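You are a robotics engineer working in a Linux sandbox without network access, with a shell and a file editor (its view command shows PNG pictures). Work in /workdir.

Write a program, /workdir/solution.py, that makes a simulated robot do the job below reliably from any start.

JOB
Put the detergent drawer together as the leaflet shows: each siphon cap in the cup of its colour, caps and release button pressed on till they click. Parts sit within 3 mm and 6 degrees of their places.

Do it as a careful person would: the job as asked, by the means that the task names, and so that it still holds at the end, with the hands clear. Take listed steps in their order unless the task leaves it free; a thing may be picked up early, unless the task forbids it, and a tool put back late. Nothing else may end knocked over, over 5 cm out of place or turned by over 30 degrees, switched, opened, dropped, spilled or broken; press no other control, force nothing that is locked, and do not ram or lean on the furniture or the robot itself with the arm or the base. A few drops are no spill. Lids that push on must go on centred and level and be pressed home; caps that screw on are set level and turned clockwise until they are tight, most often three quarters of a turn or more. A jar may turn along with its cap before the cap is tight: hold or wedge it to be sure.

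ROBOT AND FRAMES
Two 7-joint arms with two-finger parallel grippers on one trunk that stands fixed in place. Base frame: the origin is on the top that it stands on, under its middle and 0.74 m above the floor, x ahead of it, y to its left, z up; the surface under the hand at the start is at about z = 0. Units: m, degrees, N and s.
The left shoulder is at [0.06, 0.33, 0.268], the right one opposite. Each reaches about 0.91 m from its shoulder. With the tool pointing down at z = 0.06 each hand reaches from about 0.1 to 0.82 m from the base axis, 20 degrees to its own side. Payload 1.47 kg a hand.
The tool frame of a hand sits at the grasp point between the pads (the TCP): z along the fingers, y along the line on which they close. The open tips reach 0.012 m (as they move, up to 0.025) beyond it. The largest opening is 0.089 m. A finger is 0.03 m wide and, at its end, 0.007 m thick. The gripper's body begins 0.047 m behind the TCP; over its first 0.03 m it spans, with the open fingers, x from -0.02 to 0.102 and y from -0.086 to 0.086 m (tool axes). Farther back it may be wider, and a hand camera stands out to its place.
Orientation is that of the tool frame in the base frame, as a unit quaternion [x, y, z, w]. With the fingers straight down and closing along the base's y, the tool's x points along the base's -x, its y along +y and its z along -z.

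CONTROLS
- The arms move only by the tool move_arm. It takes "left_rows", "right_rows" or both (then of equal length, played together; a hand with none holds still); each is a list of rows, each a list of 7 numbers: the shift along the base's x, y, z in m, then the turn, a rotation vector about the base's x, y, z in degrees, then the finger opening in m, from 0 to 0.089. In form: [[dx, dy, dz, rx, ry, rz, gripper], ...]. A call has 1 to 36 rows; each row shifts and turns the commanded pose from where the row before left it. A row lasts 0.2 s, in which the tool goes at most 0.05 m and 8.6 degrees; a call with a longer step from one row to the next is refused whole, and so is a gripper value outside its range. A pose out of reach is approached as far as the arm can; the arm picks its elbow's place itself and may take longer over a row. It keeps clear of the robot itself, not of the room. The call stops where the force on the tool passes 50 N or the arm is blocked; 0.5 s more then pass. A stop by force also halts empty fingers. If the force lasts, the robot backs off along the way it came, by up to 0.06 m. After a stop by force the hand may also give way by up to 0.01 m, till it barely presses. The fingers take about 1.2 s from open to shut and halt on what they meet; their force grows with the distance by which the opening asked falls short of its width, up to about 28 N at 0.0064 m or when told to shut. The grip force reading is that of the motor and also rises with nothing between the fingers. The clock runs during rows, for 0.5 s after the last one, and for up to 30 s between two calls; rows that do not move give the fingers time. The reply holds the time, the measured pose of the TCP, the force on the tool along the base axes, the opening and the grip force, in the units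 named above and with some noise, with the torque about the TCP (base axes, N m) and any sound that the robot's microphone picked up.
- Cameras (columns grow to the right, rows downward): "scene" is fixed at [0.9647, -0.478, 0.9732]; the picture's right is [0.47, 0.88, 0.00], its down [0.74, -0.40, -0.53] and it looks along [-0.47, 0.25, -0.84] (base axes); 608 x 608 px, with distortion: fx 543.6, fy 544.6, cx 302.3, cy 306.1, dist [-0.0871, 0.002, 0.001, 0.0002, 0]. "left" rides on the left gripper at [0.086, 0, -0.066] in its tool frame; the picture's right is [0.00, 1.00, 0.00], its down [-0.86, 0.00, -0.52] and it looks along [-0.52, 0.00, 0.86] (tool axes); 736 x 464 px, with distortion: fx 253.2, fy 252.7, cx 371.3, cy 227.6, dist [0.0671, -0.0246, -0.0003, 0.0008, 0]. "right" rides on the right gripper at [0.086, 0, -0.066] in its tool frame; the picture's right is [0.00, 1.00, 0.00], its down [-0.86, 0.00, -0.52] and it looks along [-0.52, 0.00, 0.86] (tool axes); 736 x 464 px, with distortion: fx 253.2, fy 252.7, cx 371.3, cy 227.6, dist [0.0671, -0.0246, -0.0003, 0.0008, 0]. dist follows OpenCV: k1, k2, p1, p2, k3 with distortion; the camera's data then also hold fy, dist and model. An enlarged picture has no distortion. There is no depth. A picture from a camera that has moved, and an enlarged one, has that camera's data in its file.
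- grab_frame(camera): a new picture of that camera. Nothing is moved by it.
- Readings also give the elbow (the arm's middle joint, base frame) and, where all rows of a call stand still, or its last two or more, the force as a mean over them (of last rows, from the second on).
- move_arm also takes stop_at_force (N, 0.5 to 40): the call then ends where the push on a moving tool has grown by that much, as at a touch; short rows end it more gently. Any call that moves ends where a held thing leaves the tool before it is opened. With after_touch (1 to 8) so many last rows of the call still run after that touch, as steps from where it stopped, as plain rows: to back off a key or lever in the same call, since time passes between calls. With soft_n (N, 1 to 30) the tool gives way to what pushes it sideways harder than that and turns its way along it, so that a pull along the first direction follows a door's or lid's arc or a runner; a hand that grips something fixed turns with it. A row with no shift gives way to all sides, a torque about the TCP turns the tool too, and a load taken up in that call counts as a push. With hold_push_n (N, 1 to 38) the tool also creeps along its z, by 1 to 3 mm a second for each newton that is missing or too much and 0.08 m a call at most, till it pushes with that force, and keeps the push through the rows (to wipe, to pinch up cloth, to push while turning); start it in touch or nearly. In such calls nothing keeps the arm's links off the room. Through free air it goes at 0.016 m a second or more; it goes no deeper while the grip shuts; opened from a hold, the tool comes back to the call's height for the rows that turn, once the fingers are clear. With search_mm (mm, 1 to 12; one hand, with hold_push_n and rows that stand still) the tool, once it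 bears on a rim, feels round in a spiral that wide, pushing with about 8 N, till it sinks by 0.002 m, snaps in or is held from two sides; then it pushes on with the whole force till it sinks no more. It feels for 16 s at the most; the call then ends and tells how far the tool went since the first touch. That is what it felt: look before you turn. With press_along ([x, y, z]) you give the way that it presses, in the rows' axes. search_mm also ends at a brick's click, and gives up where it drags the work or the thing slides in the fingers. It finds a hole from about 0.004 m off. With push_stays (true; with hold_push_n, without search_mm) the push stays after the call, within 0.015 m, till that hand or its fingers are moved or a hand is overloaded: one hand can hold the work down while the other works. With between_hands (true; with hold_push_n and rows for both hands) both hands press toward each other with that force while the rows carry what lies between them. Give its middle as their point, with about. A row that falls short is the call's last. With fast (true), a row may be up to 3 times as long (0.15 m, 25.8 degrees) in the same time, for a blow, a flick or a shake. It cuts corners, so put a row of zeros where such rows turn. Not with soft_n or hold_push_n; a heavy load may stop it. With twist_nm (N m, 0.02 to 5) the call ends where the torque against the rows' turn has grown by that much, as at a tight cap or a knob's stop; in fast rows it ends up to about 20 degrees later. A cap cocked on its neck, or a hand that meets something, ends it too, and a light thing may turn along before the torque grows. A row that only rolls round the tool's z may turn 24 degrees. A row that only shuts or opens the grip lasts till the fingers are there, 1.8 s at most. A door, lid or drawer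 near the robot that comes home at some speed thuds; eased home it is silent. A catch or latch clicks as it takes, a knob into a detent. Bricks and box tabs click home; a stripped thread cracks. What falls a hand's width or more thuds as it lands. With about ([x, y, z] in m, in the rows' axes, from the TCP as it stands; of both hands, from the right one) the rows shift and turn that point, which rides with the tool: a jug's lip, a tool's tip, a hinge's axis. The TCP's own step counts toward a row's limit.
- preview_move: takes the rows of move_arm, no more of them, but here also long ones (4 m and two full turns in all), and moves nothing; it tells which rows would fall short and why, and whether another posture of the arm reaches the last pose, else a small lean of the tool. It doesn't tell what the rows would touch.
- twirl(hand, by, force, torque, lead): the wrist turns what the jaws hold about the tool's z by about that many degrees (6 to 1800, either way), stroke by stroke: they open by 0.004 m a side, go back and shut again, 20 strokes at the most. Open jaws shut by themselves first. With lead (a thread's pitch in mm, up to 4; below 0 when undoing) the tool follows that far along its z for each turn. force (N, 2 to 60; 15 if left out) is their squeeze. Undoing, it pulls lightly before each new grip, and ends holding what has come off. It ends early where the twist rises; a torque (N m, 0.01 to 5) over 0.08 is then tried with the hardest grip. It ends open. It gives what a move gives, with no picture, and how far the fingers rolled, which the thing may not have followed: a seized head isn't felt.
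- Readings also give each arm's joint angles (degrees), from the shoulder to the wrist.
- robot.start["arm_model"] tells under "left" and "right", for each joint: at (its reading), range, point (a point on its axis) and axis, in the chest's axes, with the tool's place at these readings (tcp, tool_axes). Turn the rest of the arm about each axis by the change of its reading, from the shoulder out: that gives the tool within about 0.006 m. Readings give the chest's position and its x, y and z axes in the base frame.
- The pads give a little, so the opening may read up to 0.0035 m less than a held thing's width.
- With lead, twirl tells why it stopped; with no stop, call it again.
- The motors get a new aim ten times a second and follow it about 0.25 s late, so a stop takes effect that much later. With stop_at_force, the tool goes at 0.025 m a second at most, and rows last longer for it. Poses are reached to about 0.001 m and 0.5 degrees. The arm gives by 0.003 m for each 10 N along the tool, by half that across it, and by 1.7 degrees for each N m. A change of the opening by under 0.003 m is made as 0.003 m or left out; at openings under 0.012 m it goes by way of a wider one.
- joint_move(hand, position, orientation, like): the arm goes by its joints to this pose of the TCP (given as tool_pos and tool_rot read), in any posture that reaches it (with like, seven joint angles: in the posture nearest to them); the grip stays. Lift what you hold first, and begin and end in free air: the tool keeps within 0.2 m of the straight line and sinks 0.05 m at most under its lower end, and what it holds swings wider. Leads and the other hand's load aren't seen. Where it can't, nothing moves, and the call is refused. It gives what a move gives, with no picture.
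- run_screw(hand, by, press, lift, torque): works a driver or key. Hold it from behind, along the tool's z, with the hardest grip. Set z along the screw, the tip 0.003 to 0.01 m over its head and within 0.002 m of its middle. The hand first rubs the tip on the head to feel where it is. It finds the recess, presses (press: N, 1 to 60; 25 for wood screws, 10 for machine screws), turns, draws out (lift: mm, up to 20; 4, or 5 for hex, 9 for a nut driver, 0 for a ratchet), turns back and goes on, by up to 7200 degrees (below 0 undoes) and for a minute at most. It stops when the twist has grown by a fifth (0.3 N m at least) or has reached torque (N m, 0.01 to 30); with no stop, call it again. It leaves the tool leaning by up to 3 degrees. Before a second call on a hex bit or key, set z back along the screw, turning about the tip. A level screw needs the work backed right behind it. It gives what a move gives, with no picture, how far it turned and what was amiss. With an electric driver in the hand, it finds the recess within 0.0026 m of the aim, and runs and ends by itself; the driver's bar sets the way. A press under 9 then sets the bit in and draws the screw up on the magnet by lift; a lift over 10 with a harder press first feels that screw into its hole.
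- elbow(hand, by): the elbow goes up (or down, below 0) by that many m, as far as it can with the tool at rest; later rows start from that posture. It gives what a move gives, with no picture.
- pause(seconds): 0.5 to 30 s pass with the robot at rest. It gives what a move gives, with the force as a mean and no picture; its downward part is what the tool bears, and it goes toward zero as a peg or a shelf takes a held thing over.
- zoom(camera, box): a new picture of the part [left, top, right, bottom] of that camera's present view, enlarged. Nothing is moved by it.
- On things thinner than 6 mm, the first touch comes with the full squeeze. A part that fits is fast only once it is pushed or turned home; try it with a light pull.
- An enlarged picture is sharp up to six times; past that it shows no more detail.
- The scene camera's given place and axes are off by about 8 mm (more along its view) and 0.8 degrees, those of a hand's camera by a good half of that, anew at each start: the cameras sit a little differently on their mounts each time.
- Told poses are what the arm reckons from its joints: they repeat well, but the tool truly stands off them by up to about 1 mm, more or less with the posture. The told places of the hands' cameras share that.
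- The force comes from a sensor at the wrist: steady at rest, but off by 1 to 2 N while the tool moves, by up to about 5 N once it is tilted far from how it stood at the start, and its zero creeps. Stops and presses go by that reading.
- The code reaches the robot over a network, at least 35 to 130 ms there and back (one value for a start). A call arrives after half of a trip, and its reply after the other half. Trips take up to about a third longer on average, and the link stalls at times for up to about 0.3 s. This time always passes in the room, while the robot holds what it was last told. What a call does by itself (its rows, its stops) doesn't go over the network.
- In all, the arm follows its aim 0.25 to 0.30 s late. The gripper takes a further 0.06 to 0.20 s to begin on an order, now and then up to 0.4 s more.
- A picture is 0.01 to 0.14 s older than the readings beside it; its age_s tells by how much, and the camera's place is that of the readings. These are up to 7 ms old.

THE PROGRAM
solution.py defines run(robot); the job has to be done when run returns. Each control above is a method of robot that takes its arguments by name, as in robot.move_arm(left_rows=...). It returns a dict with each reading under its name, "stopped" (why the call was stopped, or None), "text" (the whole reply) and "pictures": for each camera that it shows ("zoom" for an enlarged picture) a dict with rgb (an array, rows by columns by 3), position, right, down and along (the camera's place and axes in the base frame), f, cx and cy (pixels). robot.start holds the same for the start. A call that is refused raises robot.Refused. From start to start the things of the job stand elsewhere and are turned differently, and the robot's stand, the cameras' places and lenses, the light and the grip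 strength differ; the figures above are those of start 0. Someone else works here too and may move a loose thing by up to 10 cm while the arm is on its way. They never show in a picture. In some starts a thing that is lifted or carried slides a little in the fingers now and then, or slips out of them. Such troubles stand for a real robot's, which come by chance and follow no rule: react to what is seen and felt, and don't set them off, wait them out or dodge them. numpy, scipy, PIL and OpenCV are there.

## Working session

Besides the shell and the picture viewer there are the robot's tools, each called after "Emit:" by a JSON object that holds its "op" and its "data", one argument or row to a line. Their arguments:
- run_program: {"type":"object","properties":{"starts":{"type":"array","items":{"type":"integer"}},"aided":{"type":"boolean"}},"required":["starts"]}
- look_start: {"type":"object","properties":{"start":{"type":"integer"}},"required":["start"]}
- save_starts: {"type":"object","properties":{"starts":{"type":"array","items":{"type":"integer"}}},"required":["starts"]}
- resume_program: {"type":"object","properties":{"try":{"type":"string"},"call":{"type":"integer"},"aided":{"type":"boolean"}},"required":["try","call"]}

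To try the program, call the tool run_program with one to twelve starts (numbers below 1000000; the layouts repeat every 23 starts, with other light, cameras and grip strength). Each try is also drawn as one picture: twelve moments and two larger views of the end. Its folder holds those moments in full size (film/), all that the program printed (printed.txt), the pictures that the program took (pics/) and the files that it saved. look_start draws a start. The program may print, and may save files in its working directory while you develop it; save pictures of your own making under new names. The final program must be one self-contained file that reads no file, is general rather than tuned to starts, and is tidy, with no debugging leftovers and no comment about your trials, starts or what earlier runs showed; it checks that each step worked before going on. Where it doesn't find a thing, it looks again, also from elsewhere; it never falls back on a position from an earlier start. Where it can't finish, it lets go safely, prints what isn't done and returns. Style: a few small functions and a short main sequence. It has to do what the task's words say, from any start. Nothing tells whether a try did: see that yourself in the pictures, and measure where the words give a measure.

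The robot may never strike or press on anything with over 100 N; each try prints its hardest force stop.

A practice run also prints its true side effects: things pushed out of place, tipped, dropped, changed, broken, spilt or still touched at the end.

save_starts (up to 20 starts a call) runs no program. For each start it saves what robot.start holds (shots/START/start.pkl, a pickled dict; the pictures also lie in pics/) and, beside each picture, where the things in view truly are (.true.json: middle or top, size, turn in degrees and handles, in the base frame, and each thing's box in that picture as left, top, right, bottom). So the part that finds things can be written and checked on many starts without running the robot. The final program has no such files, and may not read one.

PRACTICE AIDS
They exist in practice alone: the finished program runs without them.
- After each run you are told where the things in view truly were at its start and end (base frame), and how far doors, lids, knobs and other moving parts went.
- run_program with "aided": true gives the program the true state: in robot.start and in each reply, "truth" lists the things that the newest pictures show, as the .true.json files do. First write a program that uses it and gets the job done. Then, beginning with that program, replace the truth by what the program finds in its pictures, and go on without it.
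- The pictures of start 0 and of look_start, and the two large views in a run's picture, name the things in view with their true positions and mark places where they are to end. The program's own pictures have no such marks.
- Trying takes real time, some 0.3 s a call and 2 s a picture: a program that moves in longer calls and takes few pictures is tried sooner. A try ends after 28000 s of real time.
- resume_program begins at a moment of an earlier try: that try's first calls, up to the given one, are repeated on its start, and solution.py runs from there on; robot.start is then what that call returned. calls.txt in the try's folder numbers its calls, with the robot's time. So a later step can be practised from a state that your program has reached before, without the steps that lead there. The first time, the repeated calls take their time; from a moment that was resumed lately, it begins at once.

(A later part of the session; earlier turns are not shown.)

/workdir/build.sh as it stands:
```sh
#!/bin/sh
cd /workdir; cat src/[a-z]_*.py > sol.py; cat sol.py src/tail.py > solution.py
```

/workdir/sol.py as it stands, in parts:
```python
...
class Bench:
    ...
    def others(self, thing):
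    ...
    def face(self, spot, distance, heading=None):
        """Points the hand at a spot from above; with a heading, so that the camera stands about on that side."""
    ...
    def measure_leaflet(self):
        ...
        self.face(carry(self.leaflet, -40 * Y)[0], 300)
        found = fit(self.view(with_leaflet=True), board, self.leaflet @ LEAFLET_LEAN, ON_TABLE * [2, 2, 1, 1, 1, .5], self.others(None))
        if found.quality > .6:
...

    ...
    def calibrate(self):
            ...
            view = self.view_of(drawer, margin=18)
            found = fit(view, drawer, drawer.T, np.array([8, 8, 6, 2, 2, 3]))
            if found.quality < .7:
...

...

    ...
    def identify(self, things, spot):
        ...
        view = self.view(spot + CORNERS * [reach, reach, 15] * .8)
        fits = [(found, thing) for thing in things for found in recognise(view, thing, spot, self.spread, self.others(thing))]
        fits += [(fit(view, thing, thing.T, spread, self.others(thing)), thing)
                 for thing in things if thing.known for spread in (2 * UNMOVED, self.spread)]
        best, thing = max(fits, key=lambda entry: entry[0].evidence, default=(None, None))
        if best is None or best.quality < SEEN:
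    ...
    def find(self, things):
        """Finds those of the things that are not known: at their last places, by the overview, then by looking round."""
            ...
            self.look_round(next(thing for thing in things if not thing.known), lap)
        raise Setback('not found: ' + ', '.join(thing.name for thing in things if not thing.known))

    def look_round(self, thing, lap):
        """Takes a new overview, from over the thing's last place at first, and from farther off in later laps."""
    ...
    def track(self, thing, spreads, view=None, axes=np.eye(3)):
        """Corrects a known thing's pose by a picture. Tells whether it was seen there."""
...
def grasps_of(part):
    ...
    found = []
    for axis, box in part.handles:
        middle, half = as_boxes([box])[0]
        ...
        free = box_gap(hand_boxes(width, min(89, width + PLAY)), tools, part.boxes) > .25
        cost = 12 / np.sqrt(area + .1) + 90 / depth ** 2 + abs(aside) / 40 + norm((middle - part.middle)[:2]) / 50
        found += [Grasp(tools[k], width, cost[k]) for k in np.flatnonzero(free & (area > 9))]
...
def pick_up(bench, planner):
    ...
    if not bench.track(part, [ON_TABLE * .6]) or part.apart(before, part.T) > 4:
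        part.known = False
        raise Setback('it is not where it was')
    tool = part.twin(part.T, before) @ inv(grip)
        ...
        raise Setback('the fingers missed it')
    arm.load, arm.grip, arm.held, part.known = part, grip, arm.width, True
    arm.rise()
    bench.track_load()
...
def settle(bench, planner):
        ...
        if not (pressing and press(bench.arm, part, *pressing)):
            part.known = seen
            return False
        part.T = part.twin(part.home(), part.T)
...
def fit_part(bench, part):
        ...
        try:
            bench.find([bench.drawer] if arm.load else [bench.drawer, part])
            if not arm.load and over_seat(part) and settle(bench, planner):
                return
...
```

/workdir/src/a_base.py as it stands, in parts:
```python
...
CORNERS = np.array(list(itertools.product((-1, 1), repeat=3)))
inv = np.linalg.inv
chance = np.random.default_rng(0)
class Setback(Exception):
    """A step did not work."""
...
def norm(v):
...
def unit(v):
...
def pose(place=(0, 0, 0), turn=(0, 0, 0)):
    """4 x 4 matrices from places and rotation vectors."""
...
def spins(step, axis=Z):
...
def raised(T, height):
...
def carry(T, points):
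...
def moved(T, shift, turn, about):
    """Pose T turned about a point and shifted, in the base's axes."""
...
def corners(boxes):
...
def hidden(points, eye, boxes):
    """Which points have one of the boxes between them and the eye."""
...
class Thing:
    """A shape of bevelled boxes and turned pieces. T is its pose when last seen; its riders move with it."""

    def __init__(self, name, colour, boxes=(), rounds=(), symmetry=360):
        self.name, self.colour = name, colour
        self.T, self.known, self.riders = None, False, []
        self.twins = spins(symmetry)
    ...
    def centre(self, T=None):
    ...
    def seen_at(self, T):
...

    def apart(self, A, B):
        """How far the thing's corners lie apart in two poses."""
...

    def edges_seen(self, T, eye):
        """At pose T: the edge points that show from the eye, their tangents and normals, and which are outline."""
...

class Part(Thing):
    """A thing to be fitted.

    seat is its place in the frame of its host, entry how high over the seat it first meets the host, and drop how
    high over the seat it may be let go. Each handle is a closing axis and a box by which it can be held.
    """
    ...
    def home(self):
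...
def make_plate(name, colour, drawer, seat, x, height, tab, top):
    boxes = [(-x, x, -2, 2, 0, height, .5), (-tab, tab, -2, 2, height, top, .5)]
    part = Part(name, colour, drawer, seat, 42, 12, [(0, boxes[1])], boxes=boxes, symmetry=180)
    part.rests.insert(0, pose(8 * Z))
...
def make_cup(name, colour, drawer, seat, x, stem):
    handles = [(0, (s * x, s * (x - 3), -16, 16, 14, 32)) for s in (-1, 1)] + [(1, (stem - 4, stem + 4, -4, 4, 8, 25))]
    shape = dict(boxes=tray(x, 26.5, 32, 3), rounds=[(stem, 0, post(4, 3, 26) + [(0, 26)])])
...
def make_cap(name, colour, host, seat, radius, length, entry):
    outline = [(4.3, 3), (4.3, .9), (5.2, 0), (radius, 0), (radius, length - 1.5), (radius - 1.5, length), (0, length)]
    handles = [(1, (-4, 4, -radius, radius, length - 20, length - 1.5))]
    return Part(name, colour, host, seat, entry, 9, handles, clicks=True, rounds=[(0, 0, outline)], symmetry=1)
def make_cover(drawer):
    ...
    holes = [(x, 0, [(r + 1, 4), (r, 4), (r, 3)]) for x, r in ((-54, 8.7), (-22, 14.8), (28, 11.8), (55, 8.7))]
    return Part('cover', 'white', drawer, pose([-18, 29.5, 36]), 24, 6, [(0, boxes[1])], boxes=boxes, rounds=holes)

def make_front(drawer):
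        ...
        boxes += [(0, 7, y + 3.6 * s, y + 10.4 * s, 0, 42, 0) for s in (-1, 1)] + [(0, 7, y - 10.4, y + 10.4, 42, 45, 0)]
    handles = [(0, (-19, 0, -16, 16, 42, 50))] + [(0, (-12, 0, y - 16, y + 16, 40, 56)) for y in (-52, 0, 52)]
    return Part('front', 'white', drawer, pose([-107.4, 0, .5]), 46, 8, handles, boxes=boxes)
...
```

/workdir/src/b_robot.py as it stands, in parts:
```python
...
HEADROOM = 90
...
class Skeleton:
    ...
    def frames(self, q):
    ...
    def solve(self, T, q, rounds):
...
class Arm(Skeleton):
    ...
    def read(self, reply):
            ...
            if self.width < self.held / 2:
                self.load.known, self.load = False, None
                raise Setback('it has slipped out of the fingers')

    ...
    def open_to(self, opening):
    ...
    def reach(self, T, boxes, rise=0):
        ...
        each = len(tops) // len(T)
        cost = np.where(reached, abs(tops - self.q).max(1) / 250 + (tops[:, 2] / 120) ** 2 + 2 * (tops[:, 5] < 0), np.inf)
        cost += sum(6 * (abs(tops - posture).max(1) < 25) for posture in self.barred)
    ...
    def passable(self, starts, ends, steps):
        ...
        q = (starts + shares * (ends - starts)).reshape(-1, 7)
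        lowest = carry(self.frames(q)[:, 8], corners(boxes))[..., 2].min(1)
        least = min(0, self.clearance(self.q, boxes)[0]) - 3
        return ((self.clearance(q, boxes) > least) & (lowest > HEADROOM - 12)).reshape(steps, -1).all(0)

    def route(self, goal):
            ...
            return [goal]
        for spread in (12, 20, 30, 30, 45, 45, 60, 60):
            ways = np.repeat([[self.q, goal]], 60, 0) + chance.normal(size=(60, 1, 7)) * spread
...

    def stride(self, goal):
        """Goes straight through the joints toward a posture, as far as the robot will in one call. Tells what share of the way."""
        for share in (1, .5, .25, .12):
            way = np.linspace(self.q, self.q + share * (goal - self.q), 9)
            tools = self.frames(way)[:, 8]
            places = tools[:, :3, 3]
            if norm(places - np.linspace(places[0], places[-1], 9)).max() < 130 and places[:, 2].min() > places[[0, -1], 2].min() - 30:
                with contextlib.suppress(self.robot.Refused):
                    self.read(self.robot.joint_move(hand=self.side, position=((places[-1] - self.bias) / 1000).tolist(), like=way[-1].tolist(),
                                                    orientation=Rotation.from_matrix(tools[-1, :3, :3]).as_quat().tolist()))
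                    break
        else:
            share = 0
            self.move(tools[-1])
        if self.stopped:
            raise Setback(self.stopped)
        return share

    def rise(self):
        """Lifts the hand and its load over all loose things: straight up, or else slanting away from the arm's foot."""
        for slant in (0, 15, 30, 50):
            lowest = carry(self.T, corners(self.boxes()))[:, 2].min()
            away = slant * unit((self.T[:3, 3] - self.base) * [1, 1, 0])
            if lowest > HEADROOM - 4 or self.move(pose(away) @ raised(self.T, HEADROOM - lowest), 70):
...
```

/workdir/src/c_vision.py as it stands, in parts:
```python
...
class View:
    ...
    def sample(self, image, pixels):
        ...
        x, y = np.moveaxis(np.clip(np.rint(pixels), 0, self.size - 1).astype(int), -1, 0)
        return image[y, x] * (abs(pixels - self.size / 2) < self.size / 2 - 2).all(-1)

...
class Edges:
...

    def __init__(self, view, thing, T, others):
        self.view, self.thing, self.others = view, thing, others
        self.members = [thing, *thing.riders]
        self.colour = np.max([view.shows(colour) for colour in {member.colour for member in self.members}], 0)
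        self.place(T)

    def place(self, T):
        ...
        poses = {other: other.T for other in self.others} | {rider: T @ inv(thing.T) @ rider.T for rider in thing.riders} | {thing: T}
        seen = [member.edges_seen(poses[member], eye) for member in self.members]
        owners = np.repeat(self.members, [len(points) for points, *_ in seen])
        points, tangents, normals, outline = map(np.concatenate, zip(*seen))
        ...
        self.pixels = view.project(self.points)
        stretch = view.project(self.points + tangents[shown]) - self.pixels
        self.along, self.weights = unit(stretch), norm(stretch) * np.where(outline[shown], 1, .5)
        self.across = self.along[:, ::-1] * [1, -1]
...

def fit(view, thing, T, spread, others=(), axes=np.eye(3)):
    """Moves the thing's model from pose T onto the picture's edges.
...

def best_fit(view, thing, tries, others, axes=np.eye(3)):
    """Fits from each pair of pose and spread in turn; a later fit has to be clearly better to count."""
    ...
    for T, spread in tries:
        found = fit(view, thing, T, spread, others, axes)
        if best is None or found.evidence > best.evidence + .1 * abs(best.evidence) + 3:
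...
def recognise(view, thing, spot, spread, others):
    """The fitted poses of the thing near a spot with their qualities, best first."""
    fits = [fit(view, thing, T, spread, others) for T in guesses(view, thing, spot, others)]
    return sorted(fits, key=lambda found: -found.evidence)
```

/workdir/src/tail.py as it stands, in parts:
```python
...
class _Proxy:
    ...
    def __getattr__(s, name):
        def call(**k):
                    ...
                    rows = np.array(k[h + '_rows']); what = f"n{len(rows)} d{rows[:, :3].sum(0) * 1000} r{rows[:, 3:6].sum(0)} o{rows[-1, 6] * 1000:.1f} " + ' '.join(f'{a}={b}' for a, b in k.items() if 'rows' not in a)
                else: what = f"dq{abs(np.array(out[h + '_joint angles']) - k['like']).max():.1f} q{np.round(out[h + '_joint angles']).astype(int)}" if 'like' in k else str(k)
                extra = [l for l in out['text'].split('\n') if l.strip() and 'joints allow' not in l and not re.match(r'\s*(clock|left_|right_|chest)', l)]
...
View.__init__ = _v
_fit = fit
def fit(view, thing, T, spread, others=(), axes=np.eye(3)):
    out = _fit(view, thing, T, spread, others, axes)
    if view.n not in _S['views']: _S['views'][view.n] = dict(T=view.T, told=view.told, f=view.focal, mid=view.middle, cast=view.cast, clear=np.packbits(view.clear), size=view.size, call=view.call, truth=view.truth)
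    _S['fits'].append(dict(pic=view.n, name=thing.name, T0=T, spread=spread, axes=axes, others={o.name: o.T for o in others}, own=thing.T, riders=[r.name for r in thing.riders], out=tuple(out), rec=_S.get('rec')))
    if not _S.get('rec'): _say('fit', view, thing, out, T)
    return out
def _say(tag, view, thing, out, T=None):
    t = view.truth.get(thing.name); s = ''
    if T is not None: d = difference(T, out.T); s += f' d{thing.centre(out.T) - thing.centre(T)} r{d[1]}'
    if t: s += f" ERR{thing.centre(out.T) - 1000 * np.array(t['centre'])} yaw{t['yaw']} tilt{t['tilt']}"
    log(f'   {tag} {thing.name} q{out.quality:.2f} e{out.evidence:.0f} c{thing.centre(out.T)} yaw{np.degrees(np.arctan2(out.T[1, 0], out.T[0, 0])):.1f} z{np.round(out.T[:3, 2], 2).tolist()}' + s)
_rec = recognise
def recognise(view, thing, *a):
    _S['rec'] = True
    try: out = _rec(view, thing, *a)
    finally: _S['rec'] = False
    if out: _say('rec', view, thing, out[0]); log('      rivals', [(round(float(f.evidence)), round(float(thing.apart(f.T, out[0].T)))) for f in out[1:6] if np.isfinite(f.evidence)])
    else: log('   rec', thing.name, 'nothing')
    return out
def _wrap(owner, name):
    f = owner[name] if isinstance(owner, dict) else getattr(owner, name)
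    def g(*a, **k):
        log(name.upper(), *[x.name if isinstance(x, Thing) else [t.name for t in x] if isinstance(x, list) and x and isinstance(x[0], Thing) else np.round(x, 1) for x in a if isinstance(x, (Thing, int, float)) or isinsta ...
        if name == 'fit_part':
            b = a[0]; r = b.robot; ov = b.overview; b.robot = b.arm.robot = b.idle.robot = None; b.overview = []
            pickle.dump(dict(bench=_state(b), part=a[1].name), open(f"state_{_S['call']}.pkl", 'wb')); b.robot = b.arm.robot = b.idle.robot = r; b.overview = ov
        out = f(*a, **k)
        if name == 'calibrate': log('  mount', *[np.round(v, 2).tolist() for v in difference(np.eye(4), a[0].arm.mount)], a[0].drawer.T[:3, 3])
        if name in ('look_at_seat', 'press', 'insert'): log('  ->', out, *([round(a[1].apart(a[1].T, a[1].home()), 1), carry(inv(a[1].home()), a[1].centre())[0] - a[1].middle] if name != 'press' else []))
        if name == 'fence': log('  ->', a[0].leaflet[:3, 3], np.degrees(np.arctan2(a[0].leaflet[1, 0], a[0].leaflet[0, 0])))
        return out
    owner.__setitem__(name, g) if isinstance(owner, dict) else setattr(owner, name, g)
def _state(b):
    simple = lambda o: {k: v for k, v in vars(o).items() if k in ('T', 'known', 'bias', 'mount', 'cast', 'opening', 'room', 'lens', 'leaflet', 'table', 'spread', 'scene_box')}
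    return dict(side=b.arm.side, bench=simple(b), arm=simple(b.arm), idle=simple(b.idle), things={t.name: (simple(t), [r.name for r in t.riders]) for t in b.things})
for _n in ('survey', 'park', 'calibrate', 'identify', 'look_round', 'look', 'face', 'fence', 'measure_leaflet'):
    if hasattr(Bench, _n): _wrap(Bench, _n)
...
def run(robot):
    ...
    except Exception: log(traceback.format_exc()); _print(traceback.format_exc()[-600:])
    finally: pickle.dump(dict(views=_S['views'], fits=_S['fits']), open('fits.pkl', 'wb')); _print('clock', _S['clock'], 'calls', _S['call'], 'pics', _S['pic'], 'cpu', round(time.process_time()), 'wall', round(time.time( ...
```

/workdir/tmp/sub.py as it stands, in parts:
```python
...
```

```bash
cd /workdir/tmp && cat > ed2.py <<'E'
from sub import *
# ---- travel
sub(B,"cost = np.where(reached, abs(tops - self.q).max(1) / 250 + (tops[:, 2] / 120) ** 2 + 2 * (tops[:, 5] < 0), np.inf)",
"""way = abs(tops - self.q)
        cost = np.where(reached, way.max(1) / 250 + (way[:, 4] / 130) ** 2 + (tops[:, 2] / 120) ** 2 + 2 * (tops[:, 5] < 0), np.inf)""")
sub(B,"""        lowest = carry(self.frames(q)[:, 8], corners(boxes))[..., 2].min(1)
        least = min(0, self.clearance(self.q, boxes)[0]) - 3
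        return ((self.clearance(q, boxes) > least) & (lowest > HEADROOM - 12)).reshape(steps, -1).all(0)
""","""        lowest = carry(self.frames(q)[:, 8], corners(boxes))[..., 2].min(1)
        least = min(0, self.clearance(self.q, boxes)[0]) - 3
        return ((self.clearance(q, boxes) > least) & (lowest > HEADROOM - 12) & (lowest < 650)).reshape(steps, -1).all(0)
""")
sub(B,"for spread in (12, 20, 30, 30, 45, 45, 60, 60):","for spread in (8, 12, 12, 20, 20, 20, 30, 30, 30, 45, 45, 45):")
between(B,"    def stride(self","    def rise(",'''    def stride(self, goal):
        """Goes some way straight through the joints toward a posture. Tells what share of the way, 0 if the robot would not.

        Strides are kept short for the joints that twist the arm, as the robot may take another posture after a long one.
        """
        longest = 1 / np.ceil(abs(goal - self.q)[[2, 4, 5]].max() / 50 + .01)
        for share in longest / 2 ** np.arange(4):
            way = np.linspace(self.q, self.q + share * (goal - self.q), 9)
            tools = self.frames(way)[:, 8]
            places = tools[:, :3, 3]
            if norm(places - np.linspace(places[0], places[-1], 9)).max() < 130 and places[:, 2].min() > places[[0, -1], 2].min() - 30:
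                with contextlib.suppress(self.robot.Refused):
                    self.read(self.robot.joint_move(hand=self.side, position=((places[-1] - self.bias) / 1000).tolist(), like=way[-1].tolist(),
                                                    orientation=Rotation.from_matrix(tools[-1, :3, :3]).as_quat().tolist()))
                    break
        else:
            share = 0
            self.move(tools[-1])
        if self.stopped:
            raise Setback(self.stopped)
        return share * (abs(self.q - way[-1]).max() < 25)

''')
sub(TL,"""q{np.round(out[h + '_joint angles']).astype(int)}" if""","""q{np.round(out[h + '_joint angles']).astype(int)}" + (f" LIKE{np.round(k['like'])}" if abs(np.array(out[h + '_joint angles']) - k['like']).max() > 10 else '') if""")
# ---- models
sub(A,"""        self.T, self.known, self.riders = None, False, []""","""        self.T, self.known, self.astray, self.riders = None, False, False, []""")
sub(A,'''"""A shape of bevelled boxes and turned pieces. T is its pose when last seen; its riders move with it."""''',
'''"""A shape of bevelled boxes and turned pieces.

    T is its pose when last seen, and its riders move with it. A thing that is astray may lie in any way.
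    """''')
between(A,"    def edges_seen(","\n\nclass Part",'''    def edges_facing(self, eyes, rows=slice(None)):
        """For eyes in the thing's frame: its edge points, their normals, which are outline, and which face the eye."""
        points, tangents, first, second = self.edges[rows, :12].reshape(-1, 4, 3).swapaxes(0, 1)
        radius, number = self.edges[rows, 12:].T
        rays = unit(points - eyes)
        facing = (first * rays).sum(-1), (second * rays).sum(-1)
        outline = facing[0] * facing[1] < 0
        across = unit(np.cross(tangents, rays))
        across *= np.sign((across * (first + second)).sum(-1))[..., None]
        normals = np.where(outline[..., None], across, unit(first + second))
        return points + radius[:, None] * normals, normals, outline, outline | (np.maximum(*facing) < -.1) & (number > -2) & (radius < 2)

    def edges_seen(self, T, eye):
        """At pose T: the edge points that show from the eye, their tangents and normals, and which are outline."""
        eye = carry(inv(T), eye)[0]
        points, normals, outline, shown = self.edges_facing(eye)
        shown &= ~(hidden(points + .2 * normals, eye, self.cores) & (self.edges[:, 13:] != np.arange(len(self.cores)))).any(1)
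        return carry(T, points[shown]), self.edges[shown, 3:6] @ T[:3, :3].T, normals[shown] @ T[:3, :3].T, outline[shown]
''')
sub(A,'''    def apart(self, A, B):''','''    def flips(self, T):
        """Pose T, and the thing turned end for end in that place."""
        return T @ pose(self.middle, [0 * Z, 180 * X, 180 * Y, 180 * Z][:4 if len(self.twins) == 1 else 2]) @ pose(-self.middle)

    def apart(self, A, B):''')
sub(A,"Each handle is a closing axis and a box by which it can be held.","Each handle is a closing axis, a box by which the part can be held, and a cost.")
sub(A,"    part = Part(name, colour, drawer, seat, 42, 12, [(0, boxes[1])], boxes=boxes, symmetry=180)",
"""    handles = [(0, boxes[1], 0), (1, (-tab, tab, -2, 2, 0, top), 4), (2, (-tab, tab, -2, 2, 0, top), 3)] + [(0, boxes[0], 2)] * (x < 40)
    part = Part(name, colour, drawer, seat, 42, 12, handles, boxes=boxes, symmetry=180)""")
sub(A,"handles = [(0, (s * x, s * (x - 3), -16, 16, 14, 32)) for s in (-1, 1)] + [(1, (stem - 4, stem + 4, -4, 4, 8, 25))]",
"""handles = [(0, (s * x, s * (x - 3), -16, 16, 14, 32), 0) for s in (-1, 1)] + [(1, (stem - 4, stem + 4, -4, 4, 8, 25), 0)]
    handles += [(axis, (-x, x, -26.5, 26.5, 0, 32), 1) for axis in (0, 1)]""")
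sub(A,"handles = [(1, (-4, 4, -radius, radius, length - 20, length - 1.5))]","handles = [(1, (-4, 4, -radius, radius, length - 20, length - 1.5), 0), (1, (-4, 4, -radius, radius, 0, 20), 3)]")
sub(A,"""    return Part('cover', 'white', drawer, pose([-18, 29.5, 36]), 24, 6, [(0, boxes[1])], boxes=boxes, rounds=holes)""",
"""    handles = [(0, boxes[1], 0), (1, boxes[1], 3)] + [(1, (x - 20, x + 20, -26.5, 26.5, 0, 4), 3) for x in (-50, 0, 50)]
    return Part('cover', 'white', drawer, pose([-18, 29.5, 36]), 24, 6, handles, boxes=boxes, rounds=holes)""")
sub(A,"handles = [(0, (-19, 0, -16, 16, 42, 50))] + [(0, (-12, 0, y - 16, y + 16, 40, 56)) for y in (-52, 0, 52)]",
"""handles = [(0, (-19, 0, -16, 16, 42, 50), 0)] + [(0, (-12, 0, y - 16, y + 16, 40, 56), 0) for y in (-52, 0, 52)]
    handles += [(1, boxes[1], 2), (2, (-10, -2, -16, 16, 0, 58), 2)] + [(1, (0, 7, y - 10.4, y + 10.4, 15, 45), 2) for y in (-36, 36)]""")
sub(E,"for axis, box in part.handles:","for axis, box, extra in part.handles:")
sub(E,"cost = 12 / np.sqrt(area + .1)","cost = extra + 12 / np.sqrt(area + .1)")
sub(B,"self.load.known, self.load = False, None\n","self.load.known, self.load.astray, self.load = False, True, None\n")
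# ---- fit in several views
between(C,"def fit(view","def best_fit",'''def fit(views, thing, T, spread, others=(), axes=np.eye(3)):
    """Moves the thing's model from pose T onto the edges in the views.

    spread tells how far T may be off in shift and turn along the axes. The answer holds the pose, the share of the
    model's edges that was found, and the evidence: the length found, less the length missed.
    """
    start, about, state = T, thing.centre(T), np.zeros(6)
    basis = np.kron(np.eye(2), axes) * spread
    scale = np.mean([view.scale(about) for view in views])
    close = max(1.2, .3 * scale)
    for search in (1, .3, 0, 0, 0):
        sides = [edges for view in views if len((edges := Edges(view, thing, T, others)).points) > 14]
        if not sides:
            return Fit(start, 0, -1000)
        J = np.vstack([edges.slopes(thing.centre(T)) for edges in sides]) @ basis
        lengths = np.concatenate([edges.weights for edges in sides])
        reach = int(np.clip(2.5 * search * norm(J).max(), 3 * close, 110))
        strength, offsets = map(np.vstack, zip(*[edges.peaks(reach) for edges in sides]))
        rows, weights = np.arange(len(J)), lengths / lengths.sum()
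        if search:
            widths = np.geomspace(max(close, reach / 9), close, 5)
            blurred = [np.minimum(1, 2.5 * w * cv2.GaussianBlur(np.float32(strength), (6 * int(w) + 3, 1), w)) for w in widths]
            scatters = [np.linalg.cholesky(inv(np.eye(6) * 4 + J.T * weights @ J / w ** 2)).T for w in widths[:-1]]

            def score(steps, stage):
                found = blurred[stage][rows, np.clip(np.rint(steps @ J.T) + reach, 0, 2 * reach).astype(int)]
                return found @ weights - .004 * ((state + steps) ** 2).sum(1)

            step = anneal(score, search * chance.normal(size=(1200, 6)) * chance.random((1200, 1)) ** .3, scatters, 300)
        else:
            nearest = (strength * np.exp(-(offsets / (2 * close)) ** 2)).argmax(1)
            strength, offsets, step = strength[rows, nearest], offsets[rows, nearest], np.zeros(6)
            for _ in range(4):
                trust = 200 / close ** 2 * weights * strength / (1 + (1.5 * (offsets - J @ step) / close) ** 2)
                step = np.linalg.solve(J.T * trust @ J + np.eye(6), J.T * trust @ offsets - state)
            quality = weights @ (np.minimum(1, 2 * strength) * (abs(offsets - J @ step) < close))
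        state += step
        T = moved(start, *(basis @ state).reshape(2, 3), about)
    return Fit(T, quality * min(1, max(edges.share for edges in sides) / .2), (2 * quality - 1) * lengths.sum() / scale)


''')
sub(C,"found = fit(view, thing, T, spread, others, axes)","found = fit([view], thing, T, spread, others, axes)")
sub(C,"fits = [fit(view, thing, T, spread, others) for T","fits = [fit([view], thing, T, spread, others) for T")
between(C,"    def __init__(self, view, thing, T, others):","        seen = [member",'''    def __init__(self, view, thing, T, others):
        self.view, members, eye = view, [thing, *thing.riders], view.T[:3, 3]
        self.colour = np.max([view.shows(colour) for colour in {member.colour for member in members}], 0)
        poses = {other: other.T for other in others} | {rider: T @ inv(thing.T) @ rider.T for rider in thing.riders} | {thing: T}
''')
sub(C,"for member in self.members]\n        owners = np.repeat(self.members,","for member in members]\n        owners = np.repeat(members,")
open(C,'a').write('''

class Search:
    """Looks for a part that may lie in any way on or in the known things, by the edges which those leave unexplained."""

    def __init__(self, views, part, spot, others):
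        self.views, self.part, self.spot, self.others = views, part, spot, others
        self.origin = spot[:2] - 250
        heights = np.zeros((500, 500), 'f4')
        for solid in sorted((carry(other.T, solid) for other in others for solid in other.solids), key=lambda solid: solid[:, 2].max()):
            cv2.fillConvexPoly(heights, cv2.convexHull(np.int32((solid[:, :2] - self.origin) * 8)), solid[:, 2].max(), shift=3)
        self.ground = heights
        self.shades = [self.shade(view.T[:3, 3]) for view in views]
        self.distances = [self.edge_distances(view) for view in views]
        self.skin = part.edges[:, :3] + part.edges[:, 12:13] * unit(part.edges[:, 6:9] + part.edges[:, 9:12])

    def at(self, chart, points):
        x, y = np.moveaxis(np.clip(points[..., :2] - self.origin + .5, 0, 499).astype(int), -1, 0)
        return chart[y, x]

    def shade(self, eye):
        """Up to what height each place is hidden from the eye."""
        ground = cv2.erode(self.ground, np.ones((2, 2)))
        nearer = ((t, cv2.warpAffine(ground, np.c_[(1 - t) * np.eye(2), t * (eye[:2] - self.origin)], ground.shape, flags=cv2.WARP_INVERSE_MAP))
                  for t in np.arange(.01, 64 / eye[2], .005))
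        return np.max([(heights - t * eye[2]) / (1 - t) for t, heights in nearer], 0)

    def edge_distances(self, view):
        """For eight directions: how far each pixel is from an unexplained edge that runs that way beside the part's colour."""
        rgb, scale = cv2.GaussianBlur(view.rgb, (0, 0), .8), view.scale(self.spot)
        slopes = np.array([cv2.Sobel(rgb, -1, k, 1 - k) for k in (1, 0)]) * 500 / (rgb.max(2, keepdims=True) + 40)
        dx, dy = np.take_along_axis(slopes, (slopes ** 2).sum(0).argmax(2)[None, ..., None], 3)[..., 0]
        found = (cv2.Canny(np.int16(dx), np.int16(dy), 30, 55, L2gradient=True) > 0) & view.clear
        found &= cv2.dilate(view.shows(self.part.colour), np.ones((7, 7))) > .3
        known = [Edges(view, other, other.T, self.others) for other in self.others if norm(other.centre() - self.spot) < 300]
        distances = []
        for x, y in spins(22.5)[:8, :2, 0]:
            explained = np.zeros(found.shape, 'u1')
            for edges in known:
                ends = edges.pixels[:, None] + edges.stretch[:, None] * [[-.6], [.6]]
                cv2.polylines(explained, list(np.int32(ends[abs(edges.along @ [x, y]) > .9] + .5)), False, 1, int(scale) + 2)
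            wanted = found & (abs(dx * x + dy * y) < .3 * np.hypot(dx, dy)) & (explained == 0)
            distances.append(cv2.distanceTransform(np.uint8(~wanted), cv2.DIST_L2, 3) / scale)
        return np.minimum(distances, 100)

    def landed(self, T):
        """The poses moved up or down till the part just touches what lies under it."""
        points = carry(T, self.skin)
        return raised(T, (self.at(self.ground, points) - points[..., 2]).max(-1))

    def nudged(self, T, shift, turn):
        """The poses changed at random by about a shift sideways, and a turn that moves the part's ends by about as much."""
        half = self.part.outer[0, 1]
        turns = chance.normal(size=T.shape[:-2] + (3,)) * np.degrees(turn / np.sqrt(half @ half - half ** 2))
        return self.landed(pose(chance.normal(size=turns.shape) * shift) @ T @ pose(self.part.middle, turns) @ pose(-self.part.middle))

    def score(self, T, blur, rows):
        """For each pose: the length of the part's edges that the views show, less some for those that they miss."""
        total = -.5 * self.part.centre(T)[:, 2]
        for view, shade, distances in zip(self.views, self.shades, self.distances):
            points, _, outline, shown = self.part.edges_facing(carry(inv(T), view.T[:3, 3]), rows)
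            points = carry(T, points)
            pixels = view.project(points)
            stretch = view.project(points + self.part.edges[rows, 3:6] @ T[:, :3, :3].swapaxes(1, 2)) - pixels
            shown &= view.sample(view.clear, pixels) & (points[..., 2] > self.at(shade, points))
            x, y = np.moveaxis(np.clip(pixels + .5, 0, view.size - 1).astype(int), -1, 0)
            way = np.rint(np.arctan2(stretch[..., 1], stretch[..., 0]) * 8 / np.pi).astype(int) % 8
            match = np.exp(-(distances[way, y, x] / blur) ** 2) - .3
            total += (shown * (1 + outline) * norm(stretch) * match).sum(1) / view.scale(self.spot)
        return total

    def candidates(self, count=16000):
        """A few likely poses: many are strewn about and let settle, then the better ones climb toward the edges."""
        part = self.part
        T = pose(turn=chance.uniform(0, 360, (count, 1)) * Z) @ np.array([pose(), *part.rests])[chance.integers(len(part.rests) + 1, size=count)]
        T = self.nudged(pose(self.spot + chance.normal(size=(count, 3)) * 40 - part.centre(T)) @ T, 0, 10)
        for turn in (12, 8, 6, 4):
            lower = self.nudged(T, 0, turn)
            T = np.where((part.centre(lower)[:, 2] < part.centre(T)[:, 2])[:, None, None], lower, T)
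        broods = T[:, None]
        for blur, keep in zip(np.geomspace(9, 1.3, 12), np.geomspace(500, 30, 12).astype(int)):
            rows = chance.permutation(len(part.edges))[:130]
            T = broods.reshape(-1, 4, 4)
            scores = np.concatenate([self.score(T[k:k + 500], blur, rows) for k in range(0, len(T), 500)]).reshape(len(broods), -1)
            best = broods[np.arange(len(broods)), scores.argmax(1)][np.argsort(-scores.max(1))[:keep], None]
            broods = np.concatenate([best, self.nudged(np.repeat(best, 3000 // keep, 1), blur / 2.5, blur / 2.5)], 1)
        chosen = []
        for T in best[:, 0]:
            if len(chosen) < 5 and all(norm(carry(T - old, part.outer[0, 0] + [0 * Z, 9 * Z])).max() > 4 for old in chosen):
                chosen.append(T)
        return chosen


def unearth(views, part, spot, others):
    """The best fit near a spot of a part that is astray; it may also have fallen into its seat."""
    tries = [(T, LOOSE) for T in Search(views, part, spot, others).candidates()]
    if norm(part.centre(part.home()) - spot) < 150:
        tries += [(part.home(), SNUG), (raised(part.home(), 6), LOOSE), (raised(part.home(), part.entry / 2), LOOSE)]
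    best = max((fit(views, part, T, spread, others) for T, spread in tries), key=lambda found: found.evidence)
    return max(best, *[fit(views, part, T, LOOSE, others) for T in part.flips(best.T)], key=lambda found: found.evidence)
''')
sub(C,"""        stretch = view.project(self.points + tangents[shown]) - self.pixels
        self.along, self.weights = unit(stretch), norm(stretch) * np.where""","""        self.stretch = view.project(self.points + tangents[shown]) - self.pixels
        self.along, self.weights = unit(self.stretch), norm(self.stretch) * np.where""")
sub(C,"return image[y, x] * (abs(","return image[y, x] * (abs(")
sub(C,"        heights = np.zeros((500, 500), 'f4')\n","        self.ground = np.zeros((500, 500), 'f4')\n")
sub(C,"cv2.fillConvexPoly(heights, cv2","cv2.fillConvexPoly(self.ground, cv2")
sub(C,"        self.ground = heights\n","")
# ---- scene
sub(D,"found = fit(self.view(with_leaflet=True), board","found = fit([self.view(with_leaflet=True)], board")
sub(D,"found = fit(view, drawer, drawer.T","found = fit([view], drawer, drawer.T")
between(D,"        fits = [(found, thing) for thing in things for found in recognise","        best, thing = max",'''        fits = [(found, thing) for thing in things if not thing.astray
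                for found in recognise(view, thing, spot, self.spread, self.others(thing))]
        fits += [(fit([view], thing, T, spread, self.others(thing)), thing) for thing in things if thing.known
                 for T in thing.flips(thing.T)[:4 if thing.astray else 1] for spread in (2 * UNMOVED, self.spread)]
''')
sub(D,"    def look_round(",'''    def rummage(self, part, spot):
        """Looks from three sides for a part that is astray near a spot. Tells whether it was found."""
        views, reach = [], part.radius + 75
        for heading in self.heading() + np.array([0, 120, 240]):
            self.face(spot, 80 + reach / 2, heading)
            views.append(self.view(spot + CORNERS * [reach, reach, 15] * .8))
        if norm(self.drawer.centre() - spot) < 150:
            self.track(self.drawer, [UNMOVED, ON_TABLE * .6], views[-1])
        found = unearth(views, part, spot, self.others(part))
        if found.quality > SEEN - .07:
            part.seen_at(found.T)
        return part.known

    def find_stray(self, part):
        """Finds a part that is astray: where it was last, where its colour shows, or in another thing."""
        spots = [part.centre() * [1, 1, 0] + 18 * Z]
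        for lap in range(3):
            for spot in spots:
                with contextlib.suppress(Setback):
                    if self.rummage(part, spot):
                        return
            self.look_round(part, lap)
            spots = [spot for spot, _ in likely_spots(self.overview, part.colour) if not self.explained(spot, part.colour)][:2]
            holders = [*carry(self.drawer.T, np.array([[-50, 0, 18], [50, 0, 18]])),
                       *[other.centre() for other in self.others(part)[1:] if other not in self.drawer.riders]]
            spots += sorted(holders, key=lambda spot: norm(spot - part.centre()))[:2 + 2 * lap]
        raise Setback(f'not found: {part.name}')

    def look_round(''')
sub(F,"""            bench.find([bench.drawer] if arm.load else [bench.drawer, part])
""","""            bench.find([bench.drawer] if part.astray or arm.load else [bench.drawer, part])
            if not (part.known or arm.load):
                bench.find_stray(part)
""")
sub(D,"""        raise Setback('not found: ' + ', '.join(thing.name for thing in things if not thing.known))
""","""        missing = [thing for thing in things if not thing.known]
        for thing in missing:
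            thing.astray = thing.T is not None and thing is not self.drawer
        raise Setback('not found: ' + ', '.join(thing.name for thing in missing))
""")
sub(F,"""    part.known = False
    if not arm.move(tool, 20""","""    part.known, part.astray = False, True
    if not arm.move(tool, 20""")
sub(F,"    arm.load, arm.grip, arm.held, part.known = part, grip, arm.width, True\n","    arm.load, arm.grip, arm.held = part, grip, arm.width\n    part.known, part.astray = True, False\n")
sub(F,"            part.known = seen\n","            part.known, part.astray = False, True\n") if 0 else None
sub(F,"            part.known = seen\n","            part.known, part.astray = seen and not pressing, True\n")
# ---- dev tail
between(TL,"_fit = fit","def _say",'''_fit = fit
def _keep(view):
    if view.n not in _S['views']: _S['views'][view.n] = dict(T=view.T, told=view.told, f=view.focal, mid=view.middle, cast=view.cast, clear=np.packbits(view.clear), size=view.size, call=view.call, truth=view.truth)
def fit(views, thing, T, spread, others=(), axes=np.eye(3)):
    out = _fit(views, thing, T, spread, others, axes)
    for view in views:
        _keep(view)
        _S['fits'].append(dict(pic=view.n, name=thing.name, T0=T, spread=spread, axes=axes, others={o.name: o.T for o in others}, own=thing.T, riders=[r.name for r in thing.riders], out=tuple(out), rec=_S.get('rec')))
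    if not _S.get('rec'): _say('fit', view, thing, out, T)
    return out
_une = unearth
def unearth(views, part, spot, others):
    _S['rec'] = True; t0 = time.process_time()
    try: out = _une(views, part, spot, others)
    finally: _S['rec'] = False
    _S.setdefault('digs', []).append(dict(pics=[v.n for v in views], name=part.name, spot=spot, others={o.name: o.T for o in others}, riders=[r.name for r in part.host.riders], out=tuple(out)))
    _say(f'UNEARTH {[v.n for v in views]} cpu{time.process_time() - t0:.0f}', next((v for v in views if part.name in v.truth), views[0]), part, out)
    return out
_DROPS = eval(open('/workdir/tmp/drops.txt').read()) if os.path.exists('/workdir/tmp/drops.txt') else None
def _maybe_drop(arm, phase):
    if not _DROPS or not arm.load: return
    if 'plan' not in _S:
        rng = _S['rng'] = np.random.default_rng(int(os.getcwd().split('start')[-1]) + _DROPS['seed'])
        _S['plan'] = {n: rng.choice(_DROPS['phases']) for n in _DROPS['parts'] if rng.random() < _DROPS['p']}; log('PLAN', _S['plan'])
    if _S['plan'].get(arm.load.name) not in phase: return
    what = _S['plan'].pop(arm.load.name); log('DROP', arm.load.name, what)
    if what in ('aside', 'way'): arm.move(pose(_S['rng'].normal(size=3) * [20, 20, 0] + 10 * Z) @ arm.T)
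    load, arm.load = arm.load, None; keep = arm.opening; arm.open_to(arm.width + 8); arm.load = load; arm.open_to(keep)
    log('DROP did not fall')
_lu = line_up
def line_up(bench, part, height):
    _maybe_drop(bench.arm, ('over', 'aside')); out = _lu(bench, part, height); _maybe_drop(bench.arm, ('mouth',)); return out
_pu = pick_up
def pick_up(bench, planner):
    out = _pu(bench, planner); g = planner.grasps; log('  grasp w', g.width[out], 'cost', g.cost[out].round(1), 'onward', planner.onward[out].round(1), 'lean', np.degrees(np.arccos(-bench.arm.T[2, 2])).round()); _maybe_drop(bench.arm, ('lift', 'way')); return out
''')
sub(TL,"dict(views=_S['views'], fits=_S['fits'])","dict(views=_S['views'], fits=_S['fits'], digs=_S.get('digs', []))")
sub(TL,"'fence', 'measure_leaflet')","'fence', 'measure_leaflet', 'rummage')")
sub(TL,"if k in ('T', 'known',","if k in ('T', 'known', 'astray',")
E
python3 ed2.py && cd .. && ./build.sh && cat > tmp/t4.py <<'E'
# offline: the general search on ordinary pictures of a run
from show import *
d,F=load('023_start9');P=allparts()
print([ (f['pic'],f['name'],round(f['out'][1],2)) for f in F['fits'] if f['name']=='divider'][:40:2])
E
python3 tmp/t4.py; grep -n " zoom" runs/023_start9/log.txt | sed -n '28,44p' | cut -c1-90; cat tmp/common.py | head -40
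```

```text
[(14, 'divider', np.float64(0.77)), (25, 'divider', np.float64(0.42)), (25, 'divider', np.float64(0.99)), (27, 'divider', np.float64(0.96)), (31, 'divider', np.float64(0.89)), (31, 'divider', np.float64(0.9)), (37, 'divider', np.float64(0.38)), (46, 'divider', np.float64(0.44)), (46, 'divider', np.float64(0.34)), (53, 'divider', np.float64(0.44)), (58, 'divider', np.float64(0.39)), (60, 'divider', np.float64(0.47)), (69, 'divider', np.float64(0.47)), (70, 'divider', np.float64(0.47)), (80, 'divider', np.float64(0.37)), (96, 'divider', np.float64(0.39)), (99, 'divider', np.float64(0.32)), (99, 'divider', np.float64(0.39)), (105, 'divider', np.float64(0.37)), (121, 'divider', np.float64(0.42))]
143:[  59    89  258]  zoom right pic 28 [182  75 551 308]
145:[  60    89  259]  zoom right pic 29 [112 115 636 446]
148:[  62    91  265]  zoom right pic 30 [131  68 596 361]
150:[  63    91  267]  zoom right pic 31 [113 116 636 445]
168:[  73   104  304]  zoom right pic 32 [  0   0 736 464]
171:[  75   109  315]  zoom right pic 33 [  0   0 736 464]
172:[  76   109  316]  zoom scene pic 34 [  0   0 608 608]
176:[  78   112  325]  zoom right pic 35 [184  14 559 251]
181:[  80   115  333]  zoom right pic 36 [235  64 507 236]
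186:[  82   118  342]  zoom right pic 37 [224  59 509 238]
195:[  87   126  361]  zoom right pic 38 [226  34 510 213]
201:[  89   129  371]  zoom right pic 39 [237  61 504 229]
206:[  91   132  377]  zoom right pic 40 [184  14 559 250]
211:[  93   135  385]  zoom right pic 41 [182  12 559 250]
216:[  95   138  394]  zoom right pic 42 [  0   0 736 464]
219:[  97   141  402]  zoom right pic 43 [  0   0 736 464]
220:[  98   141  403]  zoom scene pic 44 [  0   0 608 608]
import sys,pickle,glob,time,os; sys.path[:0]=['/workdir','/workdir/tmp']
import sol
from sol import *; from layouts import things; from mont import mont
np.set_printoptions(precision=2,suppress=True,linewidth=200)
NAMES={'detergent drawer':'drawer','drawer divider':'divider','liquid flap':'flap','softener cup':'blue cup','bleach cup':'green cup','cup cover':'cover','drawer front':'front','blue siphon cap':'blue cap','green siphon cap':'green cap','release button':'button','leaflet':'leaflet','slotted block':'block'}
def allparts():
    d=make_drawer(); return {p.name:p for p in make_parts(d)+[d,make_block()]}
def true_pose(n,t,P):
    c=np.array(t['centre'])*1000;R=pose(turn=t['yaw']*Z)
    if n=='leaflet': return pose(c*[1,1,0])@R@pose(-98*Y)
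    if n=='flap': R=R@pose(turn=90*Z)
    if t['tilt']>45: R=R@pose(turn=180*Z)@pose(turn=90*Y)
    return pose(c)@R@pose(-P[n].middle)
def truth(i,P):
    out={}
    for k in (i%23,i%23+23,i%23+46):
        try: T=things(k)
        except FileNotFoundError: continue
        for n,t in T.items(): out[NAMES[n]]=true_pose(NAMES[n],t,P)
    if i%23==6: out['button']=true_pose('button',dict(centre=[.082,.614,.009],yaw=150,tilt=90),P)
    return out
def overlay(v,thing,T,im=None,col=(255,0,255),others=()):
    im=np.ascontiguousarray(v.rgb.astype('u1')) if im is None else im
    e=Edges(v,thing,T,others)
    for p in e.pixels: cv2.circle(im,tuple(np.int32(p*8)),6,col,-1,cv2.LINE_AA,3)
    return im
def robot_screens(read,cam=None):
    out=[];ball=unit(np.vstack([CORNERS,np.eye(3),-np.eye(3)]))*1.2
    B=[b for r,p in MAST for b in beads(r,p)]
    for h in('left','right'):
        sk=Skeleton(h);F=sk.frames(read[h+'_joint angles']);B+=list(np.c_[sk.balls(F)[0],sk.radii])
        out+=[carry(F[0,8],corners(b[None]+[[0,0,0],[3,3,3]])) for b in hand_boxes(89,89)[:None if h!=cam else -4]]
    return out+[np.array(b[:3])+(b[3]+6)*ball for b in B]
def survey(f):
    P=pickle.load(open(f,'rb'));V=[]
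    for p in P: v=View(p,np.eye(4),0);v.leave_out(robot_screens(p['read'],p['cam']));v.cam=p['cam'];v.pic=p;V.append(v)
    for c in('left','right','scene'):
        k=colour_cast([v for v in V if v.cam==c])
        for v in V:
            if v.cam==c: v.cast=k
```

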